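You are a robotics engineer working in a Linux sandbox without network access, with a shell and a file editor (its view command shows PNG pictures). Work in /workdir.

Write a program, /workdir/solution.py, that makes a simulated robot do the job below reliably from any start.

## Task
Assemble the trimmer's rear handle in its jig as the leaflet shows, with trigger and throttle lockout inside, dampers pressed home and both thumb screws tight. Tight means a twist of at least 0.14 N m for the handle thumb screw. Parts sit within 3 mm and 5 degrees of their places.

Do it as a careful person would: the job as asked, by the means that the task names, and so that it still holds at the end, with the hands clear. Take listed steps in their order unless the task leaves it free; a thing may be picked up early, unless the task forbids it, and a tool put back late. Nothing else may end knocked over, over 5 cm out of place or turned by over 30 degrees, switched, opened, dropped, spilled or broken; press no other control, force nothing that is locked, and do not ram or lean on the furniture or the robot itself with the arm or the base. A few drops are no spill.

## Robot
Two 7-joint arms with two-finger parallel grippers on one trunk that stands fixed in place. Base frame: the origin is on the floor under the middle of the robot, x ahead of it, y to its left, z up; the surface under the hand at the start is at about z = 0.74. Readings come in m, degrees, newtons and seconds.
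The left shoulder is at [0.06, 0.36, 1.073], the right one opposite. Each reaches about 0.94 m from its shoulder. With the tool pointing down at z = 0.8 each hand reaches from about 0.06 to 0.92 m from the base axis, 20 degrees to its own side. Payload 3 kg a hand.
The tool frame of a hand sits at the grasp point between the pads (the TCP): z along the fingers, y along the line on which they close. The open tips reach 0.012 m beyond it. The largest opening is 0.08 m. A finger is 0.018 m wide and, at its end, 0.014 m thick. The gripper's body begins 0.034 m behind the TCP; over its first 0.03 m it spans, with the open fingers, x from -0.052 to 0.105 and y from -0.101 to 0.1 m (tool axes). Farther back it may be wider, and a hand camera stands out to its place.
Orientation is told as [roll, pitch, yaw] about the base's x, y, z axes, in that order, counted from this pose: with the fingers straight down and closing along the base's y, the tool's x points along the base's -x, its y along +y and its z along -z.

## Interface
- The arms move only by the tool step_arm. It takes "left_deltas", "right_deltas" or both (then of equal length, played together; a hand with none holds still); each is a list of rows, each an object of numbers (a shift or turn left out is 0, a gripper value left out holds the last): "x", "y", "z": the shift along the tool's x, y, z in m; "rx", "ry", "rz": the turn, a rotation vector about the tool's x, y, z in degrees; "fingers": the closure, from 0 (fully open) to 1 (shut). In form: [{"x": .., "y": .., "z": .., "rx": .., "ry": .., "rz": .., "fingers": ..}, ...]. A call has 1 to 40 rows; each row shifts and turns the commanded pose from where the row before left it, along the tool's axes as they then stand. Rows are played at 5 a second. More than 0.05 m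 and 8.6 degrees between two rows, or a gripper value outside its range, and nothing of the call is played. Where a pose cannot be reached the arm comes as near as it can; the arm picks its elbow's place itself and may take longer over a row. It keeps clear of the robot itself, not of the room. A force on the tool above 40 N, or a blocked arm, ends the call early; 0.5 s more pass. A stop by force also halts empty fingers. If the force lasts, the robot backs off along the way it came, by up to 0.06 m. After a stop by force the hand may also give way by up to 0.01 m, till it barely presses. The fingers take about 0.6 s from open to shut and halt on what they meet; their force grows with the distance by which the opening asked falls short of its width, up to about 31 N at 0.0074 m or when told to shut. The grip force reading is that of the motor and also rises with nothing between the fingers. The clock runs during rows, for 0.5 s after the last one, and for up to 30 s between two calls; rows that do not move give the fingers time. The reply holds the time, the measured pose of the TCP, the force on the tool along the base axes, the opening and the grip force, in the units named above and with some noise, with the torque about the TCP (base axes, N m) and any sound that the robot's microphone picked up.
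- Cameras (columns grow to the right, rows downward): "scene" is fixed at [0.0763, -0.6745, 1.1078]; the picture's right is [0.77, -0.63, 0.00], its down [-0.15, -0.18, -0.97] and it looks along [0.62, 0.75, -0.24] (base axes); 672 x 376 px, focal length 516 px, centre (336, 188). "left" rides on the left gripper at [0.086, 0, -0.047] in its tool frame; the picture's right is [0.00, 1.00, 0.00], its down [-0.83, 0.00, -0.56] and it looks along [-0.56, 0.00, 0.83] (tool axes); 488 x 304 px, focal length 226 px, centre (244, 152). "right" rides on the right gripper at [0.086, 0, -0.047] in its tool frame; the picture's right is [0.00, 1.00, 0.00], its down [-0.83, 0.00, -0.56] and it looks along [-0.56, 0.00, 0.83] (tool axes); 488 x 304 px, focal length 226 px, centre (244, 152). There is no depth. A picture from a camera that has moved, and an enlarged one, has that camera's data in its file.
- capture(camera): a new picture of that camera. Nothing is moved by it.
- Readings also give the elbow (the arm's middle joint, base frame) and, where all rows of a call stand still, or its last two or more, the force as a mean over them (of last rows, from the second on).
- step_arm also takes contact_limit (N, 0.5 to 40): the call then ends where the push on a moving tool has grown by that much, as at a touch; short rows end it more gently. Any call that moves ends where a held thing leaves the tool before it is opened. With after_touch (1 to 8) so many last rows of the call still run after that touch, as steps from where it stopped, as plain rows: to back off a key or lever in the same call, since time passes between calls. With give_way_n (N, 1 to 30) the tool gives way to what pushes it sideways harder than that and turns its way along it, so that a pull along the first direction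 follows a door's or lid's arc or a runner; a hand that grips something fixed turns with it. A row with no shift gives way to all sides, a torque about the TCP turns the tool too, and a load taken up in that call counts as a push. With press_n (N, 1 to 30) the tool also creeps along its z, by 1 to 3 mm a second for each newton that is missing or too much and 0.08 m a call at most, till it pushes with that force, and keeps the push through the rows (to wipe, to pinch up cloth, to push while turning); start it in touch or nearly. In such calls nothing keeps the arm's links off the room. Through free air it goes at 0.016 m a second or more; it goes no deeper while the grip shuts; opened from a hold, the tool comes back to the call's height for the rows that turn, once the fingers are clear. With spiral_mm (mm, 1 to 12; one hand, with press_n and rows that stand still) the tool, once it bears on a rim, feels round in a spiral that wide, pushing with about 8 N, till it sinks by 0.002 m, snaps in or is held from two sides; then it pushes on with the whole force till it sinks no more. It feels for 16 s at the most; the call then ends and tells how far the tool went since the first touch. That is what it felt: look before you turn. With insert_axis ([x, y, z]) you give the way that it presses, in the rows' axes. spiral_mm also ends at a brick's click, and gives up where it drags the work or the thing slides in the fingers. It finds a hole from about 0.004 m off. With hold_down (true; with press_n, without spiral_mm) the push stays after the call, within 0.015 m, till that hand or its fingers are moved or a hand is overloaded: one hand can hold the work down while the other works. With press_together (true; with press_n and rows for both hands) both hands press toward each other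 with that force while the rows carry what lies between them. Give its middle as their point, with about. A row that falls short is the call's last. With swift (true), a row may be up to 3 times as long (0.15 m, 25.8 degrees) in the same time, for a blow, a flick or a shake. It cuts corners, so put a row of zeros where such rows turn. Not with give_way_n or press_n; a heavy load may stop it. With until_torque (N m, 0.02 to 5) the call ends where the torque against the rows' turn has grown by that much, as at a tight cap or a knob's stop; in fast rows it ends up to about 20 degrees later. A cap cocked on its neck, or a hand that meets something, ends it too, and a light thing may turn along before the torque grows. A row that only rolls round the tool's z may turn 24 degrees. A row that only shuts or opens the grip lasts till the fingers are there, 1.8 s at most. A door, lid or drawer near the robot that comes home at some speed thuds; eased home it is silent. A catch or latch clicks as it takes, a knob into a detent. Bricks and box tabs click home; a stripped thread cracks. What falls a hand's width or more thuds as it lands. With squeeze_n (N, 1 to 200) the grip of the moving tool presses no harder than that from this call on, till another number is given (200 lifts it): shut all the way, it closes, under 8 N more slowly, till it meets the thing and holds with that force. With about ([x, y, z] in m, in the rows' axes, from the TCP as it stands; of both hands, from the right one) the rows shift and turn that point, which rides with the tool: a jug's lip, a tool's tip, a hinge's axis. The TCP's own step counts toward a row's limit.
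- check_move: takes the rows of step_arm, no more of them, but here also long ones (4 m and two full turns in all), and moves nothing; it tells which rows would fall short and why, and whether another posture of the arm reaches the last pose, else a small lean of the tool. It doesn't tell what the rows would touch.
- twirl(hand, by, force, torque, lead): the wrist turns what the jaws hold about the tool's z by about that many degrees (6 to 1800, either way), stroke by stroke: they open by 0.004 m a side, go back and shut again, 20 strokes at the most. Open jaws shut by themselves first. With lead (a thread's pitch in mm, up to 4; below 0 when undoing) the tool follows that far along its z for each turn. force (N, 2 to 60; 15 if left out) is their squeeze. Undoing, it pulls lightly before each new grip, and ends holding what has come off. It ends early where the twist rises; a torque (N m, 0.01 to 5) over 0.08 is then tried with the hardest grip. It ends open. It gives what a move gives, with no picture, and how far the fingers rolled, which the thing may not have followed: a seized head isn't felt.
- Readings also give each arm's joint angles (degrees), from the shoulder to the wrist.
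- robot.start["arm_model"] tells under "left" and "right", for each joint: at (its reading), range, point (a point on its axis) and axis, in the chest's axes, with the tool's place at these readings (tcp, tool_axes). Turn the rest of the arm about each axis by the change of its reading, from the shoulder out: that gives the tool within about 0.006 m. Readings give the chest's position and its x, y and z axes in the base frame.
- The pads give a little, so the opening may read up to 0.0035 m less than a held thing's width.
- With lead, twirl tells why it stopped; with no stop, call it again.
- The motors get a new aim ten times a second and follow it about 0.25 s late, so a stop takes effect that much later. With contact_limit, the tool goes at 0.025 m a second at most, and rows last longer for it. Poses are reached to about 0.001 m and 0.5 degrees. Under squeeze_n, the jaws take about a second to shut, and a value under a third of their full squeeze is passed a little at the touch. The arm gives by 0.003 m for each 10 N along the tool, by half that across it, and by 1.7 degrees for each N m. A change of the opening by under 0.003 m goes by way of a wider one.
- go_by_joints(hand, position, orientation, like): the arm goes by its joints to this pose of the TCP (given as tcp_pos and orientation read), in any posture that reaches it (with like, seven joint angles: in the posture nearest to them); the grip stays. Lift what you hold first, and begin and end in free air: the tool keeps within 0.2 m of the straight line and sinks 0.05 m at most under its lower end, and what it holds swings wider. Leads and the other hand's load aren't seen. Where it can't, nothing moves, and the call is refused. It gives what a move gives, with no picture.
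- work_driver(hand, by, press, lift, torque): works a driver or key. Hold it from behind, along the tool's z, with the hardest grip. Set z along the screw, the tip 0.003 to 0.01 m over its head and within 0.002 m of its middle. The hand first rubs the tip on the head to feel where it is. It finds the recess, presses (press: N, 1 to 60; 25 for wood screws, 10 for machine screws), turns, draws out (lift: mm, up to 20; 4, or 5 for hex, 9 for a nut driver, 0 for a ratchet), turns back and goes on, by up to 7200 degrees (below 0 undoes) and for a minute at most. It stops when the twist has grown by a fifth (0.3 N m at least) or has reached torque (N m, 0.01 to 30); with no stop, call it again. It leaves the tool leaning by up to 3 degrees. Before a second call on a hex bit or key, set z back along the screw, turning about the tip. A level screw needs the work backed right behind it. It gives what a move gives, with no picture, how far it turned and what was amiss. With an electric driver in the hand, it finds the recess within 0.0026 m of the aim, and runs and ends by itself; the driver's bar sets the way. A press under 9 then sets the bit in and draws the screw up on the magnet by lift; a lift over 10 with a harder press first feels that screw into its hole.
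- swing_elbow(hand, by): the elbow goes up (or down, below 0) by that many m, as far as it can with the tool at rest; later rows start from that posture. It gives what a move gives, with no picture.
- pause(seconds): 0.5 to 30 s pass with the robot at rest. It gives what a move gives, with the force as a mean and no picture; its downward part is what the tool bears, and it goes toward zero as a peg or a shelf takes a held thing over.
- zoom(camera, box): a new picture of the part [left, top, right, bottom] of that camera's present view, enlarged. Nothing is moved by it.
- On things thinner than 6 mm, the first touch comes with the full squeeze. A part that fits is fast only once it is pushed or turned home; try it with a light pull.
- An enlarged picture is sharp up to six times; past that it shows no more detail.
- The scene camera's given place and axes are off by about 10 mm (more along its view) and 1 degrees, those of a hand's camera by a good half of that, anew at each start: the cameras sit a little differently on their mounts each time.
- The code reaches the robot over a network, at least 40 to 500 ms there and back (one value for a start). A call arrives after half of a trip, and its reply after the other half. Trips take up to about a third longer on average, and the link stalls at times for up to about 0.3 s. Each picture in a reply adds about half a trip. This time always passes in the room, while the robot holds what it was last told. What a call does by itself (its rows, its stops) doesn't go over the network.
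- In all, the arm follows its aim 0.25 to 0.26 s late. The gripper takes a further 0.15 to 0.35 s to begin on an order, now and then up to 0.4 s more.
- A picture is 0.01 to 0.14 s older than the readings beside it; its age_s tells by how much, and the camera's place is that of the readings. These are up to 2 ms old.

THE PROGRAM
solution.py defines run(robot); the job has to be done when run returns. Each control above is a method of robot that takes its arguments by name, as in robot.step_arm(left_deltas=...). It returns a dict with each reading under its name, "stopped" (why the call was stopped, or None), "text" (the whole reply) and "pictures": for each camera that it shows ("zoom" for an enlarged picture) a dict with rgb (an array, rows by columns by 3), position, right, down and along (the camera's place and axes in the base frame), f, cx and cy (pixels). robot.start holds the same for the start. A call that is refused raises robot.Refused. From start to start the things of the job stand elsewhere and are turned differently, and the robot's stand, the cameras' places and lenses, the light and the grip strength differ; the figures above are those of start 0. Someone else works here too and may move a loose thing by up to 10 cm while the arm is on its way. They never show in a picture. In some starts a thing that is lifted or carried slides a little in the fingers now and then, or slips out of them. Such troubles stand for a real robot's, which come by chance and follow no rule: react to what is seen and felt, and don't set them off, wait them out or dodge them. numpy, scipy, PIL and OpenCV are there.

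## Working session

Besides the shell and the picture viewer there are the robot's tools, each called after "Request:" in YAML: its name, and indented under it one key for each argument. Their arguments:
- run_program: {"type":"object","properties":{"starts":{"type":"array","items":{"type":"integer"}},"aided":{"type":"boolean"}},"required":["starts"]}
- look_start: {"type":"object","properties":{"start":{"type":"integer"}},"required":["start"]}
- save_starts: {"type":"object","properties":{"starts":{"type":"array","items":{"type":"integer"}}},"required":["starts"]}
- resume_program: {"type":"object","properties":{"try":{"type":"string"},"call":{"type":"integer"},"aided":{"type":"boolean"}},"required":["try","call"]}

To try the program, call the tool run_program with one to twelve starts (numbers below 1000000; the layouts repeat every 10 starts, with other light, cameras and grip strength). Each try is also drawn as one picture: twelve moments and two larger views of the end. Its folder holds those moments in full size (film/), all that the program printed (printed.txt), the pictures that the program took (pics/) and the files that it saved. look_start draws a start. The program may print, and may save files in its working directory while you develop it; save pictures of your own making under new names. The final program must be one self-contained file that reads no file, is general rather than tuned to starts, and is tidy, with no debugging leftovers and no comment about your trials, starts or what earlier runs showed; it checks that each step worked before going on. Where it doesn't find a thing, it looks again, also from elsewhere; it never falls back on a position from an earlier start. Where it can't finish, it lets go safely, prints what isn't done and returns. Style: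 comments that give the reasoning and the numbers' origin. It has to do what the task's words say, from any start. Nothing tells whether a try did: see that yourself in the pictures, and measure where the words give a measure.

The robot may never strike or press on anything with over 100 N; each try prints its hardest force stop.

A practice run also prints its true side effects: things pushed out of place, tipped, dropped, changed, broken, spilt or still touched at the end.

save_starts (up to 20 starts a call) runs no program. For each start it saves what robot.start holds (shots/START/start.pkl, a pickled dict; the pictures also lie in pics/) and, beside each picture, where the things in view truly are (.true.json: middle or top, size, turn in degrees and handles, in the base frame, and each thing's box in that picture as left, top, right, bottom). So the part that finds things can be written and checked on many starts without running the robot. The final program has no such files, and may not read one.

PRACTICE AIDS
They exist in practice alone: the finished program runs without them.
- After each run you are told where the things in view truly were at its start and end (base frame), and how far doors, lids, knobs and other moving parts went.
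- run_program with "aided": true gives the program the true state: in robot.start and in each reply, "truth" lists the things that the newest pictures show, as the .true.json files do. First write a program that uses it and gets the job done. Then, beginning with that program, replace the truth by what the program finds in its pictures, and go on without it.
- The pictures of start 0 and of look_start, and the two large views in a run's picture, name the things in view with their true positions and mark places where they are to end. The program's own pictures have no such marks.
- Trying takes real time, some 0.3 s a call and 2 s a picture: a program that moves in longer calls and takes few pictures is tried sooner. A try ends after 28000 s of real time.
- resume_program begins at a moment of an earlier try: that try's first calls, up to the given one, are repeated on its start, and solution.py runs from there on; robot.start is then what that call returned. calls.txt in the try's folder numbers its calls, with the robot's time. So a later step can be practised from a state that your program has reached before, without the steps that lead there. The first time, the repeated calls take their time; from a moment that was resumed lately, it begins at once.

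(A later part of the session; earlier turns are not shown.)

Request:
run_program:
  starts: [30,31,32,33,34,35,36,37,38,39,40,41]
  aided: true

```text
start 30: the program ran to its end; ended at 1216 s after 467 calls; force stops 0; side effects: none; picture: runs/028_start30/film.png
truly, at the start (base frame, m): upper handle shell middle [0.823, 0.277, 0.747], turned 61.0 degrees; throttle trigger middle [0.604, 0.191, 0.749], turned 40.0 degrees; throttle lockout lever middle [0.582, 0.339, 0.749], turned 49.0 degrees; return spring middle [0.758, -0.198, 0.749], turned 31.0 degrees; stop switch middle [0.83, -0.155, 0.749], turned -46.0 degrees; throttle cable guide middle [0.629, -0.225, 0.749], turned -140.0 degrees; vibration damper middle [0.671, -0.248, 0.749], turned 23.0 degrees; vibration damper middle [0.722, -0.23, 0.749], turned 90.0 degrees; handle thumb screw middle [0.899, -0.304, 0.757], turned -135.0 degrees; handle thumb screw middle [0.893, -0.139, 0.757], turned 56.0 degrees; line eyelet middle [0.665, -0.41, 0.75], turned -90.0 degrees; line eyelet middle [0.665, -0.485, 0.75], turned -84.0 degrees; lower handle shell middle [0.769, 0.001, 0.763], turned -90.0 degrees; screw block middle [0.85, -0.25, 0.753], turned -90.0 degrees; line head housing middle [0.795, -0.48, 0.761], turned -80.0 degrees; feed spring middle [0.67, -0.59, 0.747], turned -90.0 degrees
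truly, at the end (base frame, m): upper handle shell middle [0.823, 0.277, 0.747], turned 61.0 degrees; throttle trigger middle [0.604, 0.191, 0.749], turned 40.0 degrees; throttle lockout lever middle [0.582, 0.339, 0.749], turned 49.0 degrees; return spring middle [0.799, -0.004, 0.765], turned -90.0 degrees; stop switch middle [0.81, -0.083, 0.765], turned -136.0 degrees; throttle cable guide middle [0.75, -0.102, 0.765], turned -91.0 degrees; vibration damper middle [0.671, -0.248, 0.749], turned 23.0 degrees; vibration damper middle [0.722, -0.23, 0.749], turned 90.0 degrees; handle thumb screw middle [0.899, -0.304, 0.757], turned -135.0 degrees; handle thumb screw middle [0.893, -0.139, 0.757], turned 56.0 degrees; feed spring middle [0.67, -0.59, 0.747], turned -90.0 degrees; line eyelet middle [0.665, -0.485, 0.75], turned -84.0 degrees; line eyelet middle [0.665, -0.41, 0.75], turned -90.0 degrees; cracked pulley middle [0.795, 0.695, 0.756], turned -90.0 degrees; line head housing middle [0.795, -0.48, 0.761], turned -80.0 degrees; scrap tray middle [0.81, 0.86, 0.754], turned -90.0 degrees
Trying again: the part has slipped out of the fingers.
Trying again: the part has slipped out of the fingers.
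Trying again: the part has slipped out of the fingers.
The handle is assembled and both thumb screws are tight.
calls 467 cpu 193.5
MB 497

start 31: the program ran to its end; ended at 1638 s after 631 calls; force stops 0; side effects: none; picture: runs/028_start31/film.png
truly, at the start (base frame, m): upper handle shell middle [0.943, 0.315, 0.747], turned -163.0 degrees; throttle trigger middle [0.684, 0.379, 0.749], turned 6.0 degrees; throttle lockout lever middle [0.657, 0.228, 0.749], turned 73.0 degrees; return spring middle [0.641, -0.15, 0.749], turned 121.0 degrees; stop switch middle [0.738, -0.27, 0.749], turned 87.0 degrees; throttle cable guide middle [0.884, -0.131, 0.749], turned -173.0 degrees; vibration damper middle [0.662, 0.107, 0.749], turned -43.0 degrees; vibration damper middle [0.587, -0.138, 0.749], turned -5.0 degrees; handle thumb screw middle [0.805, -0.152, 0.757], turned 81.0 degrees; handle thumb screw middle [0.786, -0.357, 0.757], turned -124.0 degrees; lower handle shell middle [0.769, 0.001, 0.763], turned -90.0 degrees
truly, at the end (base frame, m): upper handle shell middle [0.769, 0.001, 0.773], turned -89.0 degrees; throttle trigger middle [0.684, 0.379, 0.749], turned 6.0 degrees; throttle lockout lever middle [0.657, 0.228, 0.749], turned 73.0 degrees; stop switch middle [0.739, -0.27, 0.749], turned 87.0 degrees; throttle cable guide middle [0.884, -0.131, 0.749], turned -173.0 degrees; vibration damper middle [0.662, 0.107, 0.749], turned -43.0 degrees; vibration damper middle [0.587, -0.138, 0.749], turned -5.0 degrees; handle thumb screw middle [0.705, -0.18, 0.748], turned 41.0 degrees; handle thumb screw middle [0.786, -0.357, 0.757], turned -124.0 degrees; feed spring middle [0.67, -0.59, 0.747], turned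 -90.0 degrees; line eyelet middle [0.665, -0.485, 0.75], turned -84.0 degrees; cracked pulley middle [0.795, 0.695, 0.756], turned -90.0 degrees; line head housing middle [0.795, -0.48, 0.761], turned -80.0 degrees; scrap tray middle [0.81, 0.86, 0.754], turned -90.0 degrees; friction plate middle [0.905, 0.695, 0.747], turned -90.0 degrees
Trying again: the part has slipped out of the fingers.
Trying again: the thumb screw doesn't go in.
Trying again: the thumb screw doesn't go in.
Trying again: the thumb screw doesn't go in.
Trying again: the thumb screw doesn't go in.
Trying again: the thumb screw doesn't go in.
Trying again: the thumb screw doesn't go in.
Trying again: the thumb screw doesn't go in.
Trying again: the fingers closed to 0 mm on the thumb screw.
Stopped: cap. Not done: thumb screw, thumb screw.
calls 631 cpu 179.8
MB 344

start 32: the program ran to its end; ended at 1119 s after 328 calls; force stops 0; side effects: none; picture: runs/028_start32/film.png
truly, at the start (base frame, m): upper handle shell middle [0.886, 0.07, 0.747], turned -78.0 degrees; throttle trigger middle [0.727, 0.025, 0.749], turned 168.0 degrees; throttle lockout lever middle [0.681, 0.173, 0.749], turned 131.0 degrees; return spring middle [0.621, -0.096, 0.749], turned 80.0 degrees; stop switch middle [0.716, -0.394, 0.749], turned -2.0 degrees; throttle cable guide middle [0.643, -0.286, 0.749], turned -61.0 degrees; vibration damper middle [0.614, -0.239, 0.749], turned 57.0 degrees; vibration damper middle [0.763, -0.367, 0.749], turned -168.0 degrees; handle thumb screw middle [0.695, -0.138, 0.757], turned 35.0 degrees; handle thumb screw middle [0.939, -0.282, 0.757], turned 42.0 degrees
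truly, at the end (base frame, m): upper handle shell middle [0.819, -0.199, 0.773], turned -90.0 degrees; throttle trigger middle [0.727, 0.025, 0.749], turned 168.0 degrees; throttle lockout lever middle [0.681, 0.173, 0.749], turned 131.0 degrees; return spring middle [0.849, -0.205, 0.765], turned -92.0 degrees; stop switch middle [0.716, -0.394, 0.749], turned -2.0 degrees; throttle cable guide middle [0.643, -0.286, 0.749], turned -61.0 degrees; vibration damper middle [0.614, -0.239, 0.749], turned 57.0 degrees; vibration damper middle [0.763, -0.367, 0.749], turned -168.0 degrees; handle thumb screw middle [0.786, -0.108, 0.777], turned 12.0 degrees; handle thumb screw middle [0.801, -0.269, 0.777], turned -78.0 degrees; line eyelet middle [0.715, -0.61, 0.75], turned -90.0 degrees; line eyelet middle [0.715, -0.685, 0.75], turned -84.0 degrees; feed spring middle [0.72, -0.79, 0.747], turned -90.0 degrees; line head housing middle [0.845, -0.68, 0.761], turned -80.0 degrees; scrap tray middle [0.86, 0.66, 0.754], turned -90.0 degrees; cracked pulley middle [0.845, 0.495, 0.756], turned -90.0 degrees
Trying again: the part has slipped out of the fingers.
Trying again: the thumb screw isn't where it was.
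The handle is assembled and both thumb screws are tight.
calls 328 cpu 96.9
MB 381

start 33: the program ran to its end; ended at 1852 s after 603 calls; force stops 0; side effects: none; picture: runs/028_start33/film.png
truly, at the start (base frame, m): upper handle shell middle [0.785, 0.108, 0.747], turned -106.0 degrees; throttle trigger middle [0.625, -0.098, 0.749], turned 156.0 degrees; throttle lockout lever middle [0.653, 0.219, 0.749], turned -90.0 degrees; return spring middle [0.883, -0.136, 0.749], turned -112.0 degrees; stop switch middle [0.728, -0.461, 0.749], turned 9.0 degrees; throttle cable guide middle [0.622, -0.317, 0.749], turned -13.0 degrees; vibration damper middle [0.762, -0.306, 0.749], turned -1.0 degrees; vibration damper middle [0.612, -0.488, 0.749], turned -50.0 degrees; handle thumb screw middle [0.693, -0.296, 0.757], turned -166.0 degrees; handle thumb screw middle [0.778, -0.356, 0.757], turned 104.0 degrees; line eyelet middle [0.665, -0.56, 0.75], turned -90.0 degrees; line eyelet middle [0.665, -0.635, 0.75], turned -84.0 degrees; screw block middle [0.85, -0.4, 0.753], turned -90.0 degrees; line head housing middle [0.795, -0.63, 0.761], turned -80.0 degrees; lower handle shell middle [0.769, -0.149, 0.763], turned -90.0 degrees; feed spring middle [0.67, -0.74, 0.747], turned -90.0 degrees
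truly, at the end (base frame, m): upper handle shell middle [0.769, -0.15, 0.773], turned -90.0 degrees; throttle trigger middle [0.625, -0.098, 0.749], turned 156.0 degrees; throttle lockout lever middle [0.653, 0.219, 0.749], turned -90.0 degrees; return spring middle [0.798, -0.155, 0.765], turned -91.0 degrees; stop switch middle [0.728, -0.461, 0.749], turned 9.0 degrees; throttle cable guide middle [0.622, -0.317, 0.749], turned -13.0 degrees; vibration damper middle [0.762, -0.306, 0.749], turned -1.0 degrees; vibration damper middle [0.612, -0.488, 0.749], turned -50.0 degrees; handle thumb screw middle [0.75, -0.22, 0.777], turned -64.0 degrees; handle thumb screw middle [0.745, -0.086, 0.769], turned 124.0 degrees; line eyelet middle [0.665, -0.635, 0.75], turned -84.0 degrees; line eyelet middle [0.665, -0.56, 0.75], turned -90.0 degrees; feed spring middle [0.67, -0.74, 0.747], turned -90.0 degrees; line head housing middle [0.795, -0.63, 0.761], turned -80.0 degrees; cracked pulley middle [0.795, 0.545, 0.756], turned -90.0 degrees; scrap tray middle [0.81, 0.71, 0.754], turned -90.0 degrees
Trying again: the part has slipped out of the fingers.
Trying again: the thumb screw doesn't go in.
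Trying again: the part has slipped out of the fingers.
Trying again: there is no way to take the thumb screw.
Stopped: cap. Not done: thumb screw.
calls 603 cpu 245.1
MB 402

start 34: the program ran to its end; ended at 2034 s after 604 calls; force stops 0; side effects: none; picture: runs/028_start34/film.png
truly, at the start (base frame, m): upper handle shell middle [0.839, 0.283, 0.747], turned -169.0 degrees; throttle trigger middle [0.653, 0.173, 0.749], turned -119.0 degrees; throttle lockout lever middle [0.796, 0.14, 0.749], turned -27.0 degrees; return spring middle [0.723, 0.144, 0.749], turned -117.0 degrees; stop switch middle [0.698, -0.256, 0.749], turned 88.0 degrees; throttle cable guide middle [0.654, -0.165, 0.749], turned 50.0 degrees; vibration damper middle [0.659, -0.385, 0.749], turned -53.0 degrees; vibration damper middle [0.619, -0.381, 0.749], turned -60.0 degrees; handle thumb screw middle [0.788, -0.251, 0.757], turned 168.0 degrees; handle thumb screw middle [0.798, -0.435, 0.757], turned -45.0 degrees; line eyelet middle [0.665, -0.46, 0.75], turned -90.0 degrees
truly, at the end (base frame, m): upper handle shell middle [0.769, -0.049, 0.773], turned -90.0 degrees; throttle trigger middle [0.653, 0.173, 0.749], turned -119.0 degrees; throttle lockout lever middle [0.796, 0.14, 0.749], turned -27.0 degrees; return spring middle [0.798, -0.054, 0.765], turned -90.0 degrees; stop switch middle [0.698, -0.256, 0.749], turned 88.0 degrees; throttle cable guide middle [0.654, -0.165, 0.749], turned 50.0 degrees; vibration damper middle [0.659, -0.385, 0.749], turned -53.0 degrees; vibration damper middle [0.619, -0.381, 0.749], turned -60.0 degrees; handle thumb screw middle [0.751, -0.12, 0.777], turned 142.0 degrees; handle thumb screw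 middle [0.743, 0.005, 0.769], turned -90.0 degrees; feed spring middle [0.67, -0.64, 0.747], turned -90.0 degrees; line eyelet middle [0.665, -0.535, 0.75], turned -84.0 degrees; line eyelet middle [0.665, -0.46, 0.75], turned -90.0 degrees; cracked pulley middle [0.795, 0.645, 0.756], turned -90.0 degrees; line head housing middle [0.795, -0.53, 0.761], turned -80.0 degrees; scrap tray middle [0.81, 0.81, 0.754], turned -90.0 degrees
Trying again: the part has slipped out of the fingers.
Trying again: the fingers met something over the thumb screw.
Trying again: the part has slipped out of the fingers.
Stopped: cap. Not done: thumb screw.
calls 604 cpu 453.0
MB 582

start 35: the program ran to its end; ended at 1794 s after 683 calls; force stops 0; side effects: none; picture: runs/028_start35/film.png
truly, at the start (base frame, m): upper handle shell middle [0.768, 0.311, 0.747], turned -72.0 degrees; throttle trigger middle [0.596, 0.16, 0.749], turned 31.0 degrees; throttle lockout lever middle [0.623, 0.263, 0.749], turned 103.0 degrees; return spring middle [0.884, 0.062, 0.749], turned 138.0 degrees; stop switch middle [0.756, -0.295, 0.749], turned 113.0 degrees; throttle cable guide middle [0.634, -0.336, 0.749], turned -173.0 degrees; vibration damper middle [0.915, -0.29, 0.749], turned 17.0 degrees; vibration damper middle [0.791, -0.194, 0.749], turned 148.0 degrees; handle thumb screw middle [0.695, -0.274, 0.757], turned 46.0 degrees; handle thumb screw middle [0.758, -0.145, 0.757], turned 47.0 degrees; lower handle shell middle [0.769, 0.001, 0.763], turned -90.0 degrees; line eyelet middle [0.665, -0.41, 0.75], turned -90.0 degrees; line eyelet middle [0.665, -0.485, 0.75], turned -84.0 degrees
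truly, at the end (base frame, m): upper handle shell middle [0.768, 0.311, 0.747], turned -72.0 degrees; throttle trigger middle [0.596, 0.16, 0.749], turned 31.0 degrees; throttle lockout lever middle [0.623, 0.263, 0.749], turned 103.0 degrees; return spring middle [0.802, -0.014, 0.765], turned -90.0 degrees; stop switch middle [0.809, -0.084, 0.765], turned -135.0 degrees; throttle cable guide middle [0.75, -0.103, 0.765], turned -90.0 degrees; vibration damper middle [0.915, -0.29, 0.749], turned 17.0 degrees; vibration damper middle [0.791, -0.194, 0.749], turned 148.0 degrees; handle thumb screw middle [0.695, -0.274, 0.757], turned 46.0 degrees; handle thumb screw middle [0.758, -0.145, 0.757], turned 47.0 degrees; feed spring middle [0.67, -0.59, 0.747], turned -90.0 degrees; line eyelet middle [0.665, -0.485, 0.75], turned -84.0 degrees; line eyelet middle [0.665, -0.41, 0.75], turned -90.0 degrees; cracked pulley middle [0.795, 0.695, 0.756], turned -90.0 degrees; line head housing middle [0.795, -0.48, 0.761], turned -80.0 degrees; scrap tray middle [0.81, 0.86, 0.754], turned -90.0 degrees
Trying again: the part has slipped out of the fingers.
Trying again: the part has slipped out of the fingers.
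Trying again: the part has slipped out of the fingers.
Stopped: cap. Not done: return spring.
calls 683 cpu 282.5
MB 803

start 36: the program ran to its end; ended at 2267 s after 648 calls; force stops 0; side effects: none; picture: runs/028_start36/film.png
truly, at the start (base frame, m): upper handle shell middle [0.873, 0.179, 0.747], turned -89.0 degrees; throttle trigger middle [0.67, 0.058, 0.749], turned 178.0 degrees; throttle lockout lever middle [0.669, 0.195, 0.749], turned 164.0 degrees; return spring middle [0.773, -0.385, 0.749], turned -124.0 degrees; stop switch middle [0.585, -0.512, 0.749], turned 105.0 degrees; throttle cable guide middle [0.609, -0.079, 0.749], turned -29.0 degrees; vibration damper middle [0.711, -0.4, 0.749], turned 109.0 degrees; vibration damper middle [0.627, -0.266, 0.749], turned 169.0 degrees; handle thumb screw middle [0.792, -0.306, 0.757], turned -16.0 degrees; handle thumb screw middle [0.639, -0.191, 0.757], turned -108.0 degrees; line eyelet middle [0.665, -0.56, 0.75], turned -90.0 degrees; line eyelet middle [0.665, -0.635, 0.75], turned -84.0 degrees; screw block middle [0.85, -0.4, 0.753], turned -90.0 degrees; lower handle shell middle [0.769, -0.149, 0.763], turned -90.0 degrees; line head housing middle [0.795, -0.63, 0.761], turned -80.0 degrees
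truly, at the end (base frame, m): upper handle shell middle [0.77, -0.149, 0.773], turned -90.0 degrees; throttle trigger middle [0.67, 0.058, 0.749], turned 178.0 degrees; throttle lockout lever middle [0.669, 0.195, 0.749], turned 164.0 degrees; stop switch middle [0.585, -0.512, 0.749], turned 105.0 degrees; throttle cable guide middle [0.609, -0.079, 0.749], turned -29.0 degrees; vibration damper middle [0.711, -0.4, 0.749], turned 109.0 degrees; vibration damper middle [0.627, -0.266, 0.749], turned 169.0 degrees; handle thumb screw middle [0.746, -0.086, 0.769], turned 25.0 degrees; handle thumb screw middle [0.639, -0.191, 0.757], turned -108.0 degrees; line eyelet middle [0.665, -0.56, 0.75], turned -90.0 degrees; line head housing middle [0.795, -0.63, 0.761], turned -80.0 degrees; cracked pulley middle [0.795, 0.545, 0.756], turned -90.0 degrees; scrap tray middle [0.81, 0.71, 0.754], turned -90.0 degrees; screw block middle [0.85, -0.4, 0.753], turned -90.0 degrees; friction plate middle [0.905, 0.545, 0.747], turned -90.0 degrees
Trying again: the part has slipped out of the fingers.
Stopped: cap. Not done: thumb screw, thumb screw.
calls 648 cpu 638.6
MB 667

start 37: the program did not end by itself; ended at 203 s after 110 calls; force stops 0; side effects: none; picture: runs/028_start37/film.png
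truly, at the start (base frame, m): upper handle shell middle [0.888, 0.108, 0.747], turned -110.0 degrees; throttle trigger middle [0.641, -0.011, 0.749], turned 13.0 degrees; throttle lockout lever middle [0.734, 0.066, 0.749], turned -114.0 degrees; return spring middle [0.904, -0.338, 0.749], turned -150.0 degrees; stop switch middle [0.594, -0.319, 0.749], turned -180.0 degrees; throttle cable guide middle [0.603, -0.431, 0.749], turned 66.0 degrees; vibration damper middle [0.661, -0.545, 0.749], turned -75.0 degrees; vibration damper middle [0.628, -0.183, 0.749], turned -154.0 degrees; handle thumb screw middle [0.796, -0.37, 0.757], turned -125.0 degrees; handle thumb screw middle [0.675, -0.446, 0.757], turned 97.0 degrees; line eyelet middle [0.665, -0.61, 0.75], turned -90.0 degrees; line eyelet middle [0.665, -0.685, 0.75], turned -84.0 degrees; screw block middle [0.85, -0.45, 0.753], turned -90.0 degrees; lower handle shell middle [0.769, -0.199, 0.763], turned -90.0 degrees
truly, at the end (base frame, m): upper handle shell middle [0.888, 0.108, 0.747], turned -110.0 degrees; throttle trigger middle [0.641, -0.011, 0.749], turned 13.0 degrees; throttle lockout lever middle [0.734, 0.066, 0.749], turned -114.0 degrees; return spring middle [0.797, -0.204, 0.765], turned -89.0 degrees; stop switch middle [0.594, -0.319, 0.749], turned -180.0 degrees; throttle cable guide middle [0.603, -0.431, 0.749], turned 66.0 degrees; vibration damper middle [0.661, -0.545, 0.749], turned -75.0 degrees; vibration damper middle [0.628, -0.183, 0.749], turned -154.0 degrees; handle thumb screw middle [0.796, -0.37, 0.757], turned -125.0 degrees; handle thumb screw middle [0.675, -0.446, 0.757], turned 97.0 degrees; lower handle shell middle [0.768, -0.199, 0.763], turned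 -90.0 degrees; leaflet middle [1.085, -0.247, 0.873], turned -89.0 degrees; screw block middle [0.85, -0.45, 0.753], turned -90.0 degrees; scrap tray middle [0.81, 0.66, 0.754], turned -90.0 degrees; cracked pulley middle [0.795, 0.495, 0.756], turned -90.0 degrees; recoil starter housing middle [0.805, 0.88, 0.764], turned -90.0 degrees

start 38: the program ran to its end; ended at 1963 s after 518 calls; force stops 0; side effects: none; picture: runs/028_start38/film.png
truly, at the start (base frame, m): upper handle shell middle [0.886, 0.216, 0.747], turned 162.0 degrees; throttle trigger middle [0.621, -0.034, 0.749], turned 49.0 degrees; throttle lockout lever middle [0.643, 0.22, 0.749], turned 9.0 degrees; return spring middle [0.888, 0.084, 0.749], turned -93.0 degrees; stop switch middle [0.807, -0.447, 0.749], turned -161.0 degrees; throttle cable guide middle [0.681, -0.249, 0.749], turned 154.0 degrees; vibration damper middle [0.771, -0.297, 0.749], turned 70.0 degrees; vibration damper middle [0.608, -0.203, 0.749], turned 8.0 degrees; handle thumb screw middle [0.597, -0.306, 0.757], turned 25.0 degrees; handle thumb screw middle [0.57, -0.151, 0.757], turned -26.0 degrees; line eyelet middle [0.665, -0.51, 0.75], turned -90.0 degrees; line eyelet middle [0.665, -0.585, 0.75], turned -84.0 degrees
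truly, at the end (base frame, m): upper handle shell middle [0.769, -0.099, 0.773], turned -90.0 degrees; throttle trigger middle [0.621, -0.034, 0.749], turned 49.0 degrees; throttle lockout lever middle [0.643, 0.22, 0.749], turned 9.0 degrees; return spring middle [0.798, -0.104, 0.765], turned -89.0 degrees; stop switch middle [0.807, -0.447, 0.749], turned -161.0 degrees; throttle cable guide middle [0.681, -0.249, 0.749], turned 154.0 degrees; vibration damper middle [0.771, -0.297, 0.749], turned 70.0 degrees; vibration damper middle [0.608, -0.203, 0.749], turned 8.0 degrees; handle thumb screw middle [0.736, -0.008, 0.777], turned 16.0 degrees; handle thumb screw middle [0.751, -0.169, 0.777], turned 48.0 degrees; line eyelet middle [0.665, -0.585, 0.75], turned -84.0 degrees; line eyelet middle [0.665, -0.51, 0.75], turned -90.0 degrees; line head housing middle [0.795, -0.58, 0.761], turned -80.0 degrees; cracked pulley middle [0.795, 0.595, 0.756], turned -90.0 degrees; scrap tray middle [0.81, 0.76, 0.754], turned -90.0 degrees; friction plate middle [0.905, 0.595, 0.747], turned -90.0 degrees
Trying again: the upper shell isn't where it was.
Trying again: the part has slipped out of the fingers.
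Trying again: the part has slipped out of the fingers.
Trying again: the fingers met something over the thumb screw.
Trying again: the fingers met something over the thumb screw.
The handle is assembled and both thumb screws are tight.
calls 518 cpu 209.1
MB 447

start 39: the program ran to its end; ended at 1721 s after 659 calls; force stops 0; side effects: none; picture: runs/028_start39/film.png
truly, at the start (base frame, m): upper handle shell middle [0.823, 0.169, 0.747], turned -92.0 degrees; throttle trigger middle [0.653, 0.227, 0.749], turned -167.0 degrees; throttle lockout lever middle [0.595, -0.01, 0.749], turned -55.0 degrees; return spring middle [0.687, 0.097, 0.749], turned -144.0 degrees; stop switch middle [0.664, -0.278, 0.749], turned -21.0 degrees; throttle cable guide middle [0.569, -0.281, 0.749], turned 86.0 degrees; vibration damper middle [0.642, -0.13, 0.749], turned 103.0 degrees; vibration damper middle [0.641, -0.36, 0.749], turned 160.0 degrees; handle thumb screw middle [0.703, -0.352, 0.757], turned -94.0 degrees; handle thumb screw middle [0.669, -0.183, 0.757], turned -113.0 degrees; line eyelet middle [0.665, -0.51, 0.75], turned -90.0 degrees; lower handle shell middle [0.769, -0.099, 0.763], turned -90.0 degrees
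truly, at the end (base frame, m): upper handle shell middle [0.823, 0.169, 0.747], turned -92.0 degrees; throttle trigger middle [0.653, 0.227, 0.749], turned -167.0 degrees; throttle lockout lever middle [0.595, -0.01, 0.749], turned -55.0 degrees; return spring middle [0.799, -0.104, 0.765], turned -91.0 degrees; stop switch middle [0.81, -0.183, 0.765], turned 44.0 degrees; throttle cable guide middle [0.751, -0.202, 0.765], turned -90.0 degrees; vibration damper middle [0.642, -0.13, 0.749], turned 103.0 degrees; vibration damper middle [0.641, -0.36, 0.749], turned 160.0 degrees; handle thumb screw middle [0.703, -0.352, 0.757], turned -94.0 degrees; handle thumb screw middle [0.669, -0.183, 0.757], turned -113.0 degrees; line eyelet middle [0.665, -0.585, 0.75], turned -84.0 degrees; line eyelet middle [0.665, -0.51, 0.75], turned -90.0 degrees; line head housing middle [0.795, -0.58, 0.761], turned -80.0 degrees; cracked pulley middle [0.795, 0.595, 0.756], turned -90.0 degrees; scrap tray middle [0.81, 0.76, 0.754], turned -90.0 degrees; friction plate middle [0.905, 0.595, 0.747], turned -90.0 degrees
Trying again: the part has slipped out of the fingers.
Trying again: the part has slipped out of the fingers.
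Trying again: the stop switch isn't where it was.
Trying again: the part has slipped out of the fingers.
The handle is assembled and both thumb screws are tight.
calls 659 cpu 319.4
MB 602

start 40: the program ran to its end; ended at 1308 s after 400 calls; force stops 0; side effects: none; picture: runs/028_start40/film.png
truly, at the start (base frame, m): upper handle shell middle [0.823, 0.277, 0.747], turned 61.0 degrees; throttle trigger middle [0.604, 0.191, 0.749], turned 40.0 degrees; throttle lockout lever middle [0.582, 0.339, 0.749], turned 49.0 degrees; return spring middle [0.758, -0.198, 0.749], turned 31.0 degrees; stop switch middle [0.83, -0.155, 0.749], turned -46.0 degrees; throttle cable guide middle [0.629, -0.225, 0.749], turned -140.0 degrees; vibration damper middle [0.671, -0.248, 0.749], turned 23.0 degrees; vibration damper middle [0.722, -0.23, 0.749], turned 90.0 degrees; handle thumb screw middle [0.899, -0.304, 0.757], turned -135.0 degrees; handle thumb screw middle [0.893, -0.139, 0.757], turned 56.0 degrees; line eyelet middle [0.665, -0.41, 0.75], turned -90.0 degrees; line eyelet middle [0.665, -0.485, 0.75], turned -84.0 degrees; screw block middle [0.85, -0.25, 0.753], turned -90.0 degrees; line head housing middle [0.795, -0.48, 0.761], turned -80.0 degrees; lower handle shell middle [0.769, 0.001, 0.763], turned -90.0 degrees; feed spring middle [0.67, -0.59, 0.747], turned -90.0 degrees
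truly, at the end (base frame, m): upper handle shell middle [0.769, 0.0, 0.773], turned -90.0 degrees; throttle trigger middle [0.604, 0.191, 0.749], turned 40.0 degrees; throttle lockout lever middle [0.582, 0.339, 0.749], turned 49.0 degrees; return spring middle [0.799, -0.005, 0.765], turned -89.0 degrees; stop switch middle [0.83, -0.155, 0.749], turned -46.0 degrees; throttle cable guide middle [0.629, -0.225, 0.749], turned -140.0 degrees; vibration damper middle [0.671, -0.248, 0.749], turned 23.0 degrees; vibration damper middle [0.722, -0.23, 0.749], turned 90.0 degrees; handle thumb screw middle [0.899, -0.304, 0.757], turned -135.0 degrees; handle thumb screw middle [0.929, -0.152, 0.751], turned -33.0 degrees; feed spring middle [0.67, -0.59, 0.747], turned -90.0 degrees; line eyelet middle [0.665, -0.485, 0.75], turned -84.0 degrees; line eyelet middle [0.665, -0.41, 0.75], turned -90.0 degrees; cracked pulley middle [0.795, 0.695, 0.756], turned -90.0 degrees; line head housing middle [0.795, -0.48, 0.761], turned -80.0 degrees; friction plate middle [0.905, 0.695, 0.747], turned -90.0 degrees
Trying again: the part has slipped out of the fingers.
Trying again: the part has slipped out of the fingers.
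Trying again: there is no way to take the thumb screw.
Trying again: there is no way to take the thumb screw.
Stopped: there is no way to take the thumb screw. Not done: thumb screw, thumb screw.
calls 400 cpu 225.0
MB 632

start 41: the program ran to its end; ended at 1895 s after 612 calls; force stops 0; side effects: none; picture: runs/028_start41/film.png
truly, at the start (base frame, m): upper handle shell middle [0.943, 0.315, 0.747], turned -163.0 degrees; throttle trigger middle [0.684, 0.379, 0.749], turned 6.0 degrees; throttle lockout lever middle [0.657, 0.228, 0.749], turned 73.0 degrees; return spring middle [0.641, -0.15, 0.749], turned 121.0 degrees; stop switch middle [0.738, -0.27, 0.749], turned 87.0 degrees; throttle cable guide middle [0.884, -0.131, 0.749], turned -173.0 degrees; vibration damper middle [0.662, 0.107, 0.749], turned -43.0 degrees; vibration damper middle [0.587, -0.138, 0.749], turned -5.0 degrees; handle thumb screw middle [0.805, -0.152, 0.757], turned 81.0 degrees; handle thumb screw middle [0.786, -0.357, 0.757], turned -124.0 degrees; lower handle shell middle [0.769, 0.001, 0.763], turned -90.0 degrees
truly, at the end (base frame, m): upper handle shell middle [0.769, 0.001, 0.773], turned -90.0 degrees; throttle trigger middle [0.684, 0.379, 0.749], turned 6.0 degrees; throttle lockout lever middle [0.657, 0.228, 0.749], turned 73.0 degrees; return spring middle [0.798, -0.003, 0.765], turned -90.0 degrees; throttle cable guide middle [0.884, -0.131, 0.749], turned -173.0 degrees; vibration damper middle [0.662, 0.107, 0.749], turned -43.0 degrees; handle thumb screw middle [0.75, -0.069, 0.777], turned -66.0 degrees; handle thumb screw middle [0.709, -0.179, 0.751], turned -151.0 degrees; feed spring middle [0.67, -0.59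, 0.747], turned -90.0 degrees; line eyelet middle [0.665, -0.485, 0.75], turned -84.0 degrees; cracked pulley middle [0.795, 0.695, 0.756], turned -90.0 degrees; line head housing middle [0.795, -0.48, 0.761], turned -80.0 degrees; scrap tray middle [0.81, 0.86, 0.754], turned -90.0 degrees; friction plate middle [0.905, 0.695, 0.747], turned -90.0 degrees
Trying again: the part has slipped out of the fingers.
Trying again: the part has slipped out of the fingers.
Trying again: the fingers met something over the thumb screw.
Trying again: the fingers met something over the thumb screw.
Trying again: the part has slipped out of the fingers.
Trying again: the thumb screw doesn't go in.
Trying again: the thumb screw doesn't go in.
Stopped: cap. Not done: thumb screw.
calls 612 cpu 332.7
MB 523
```

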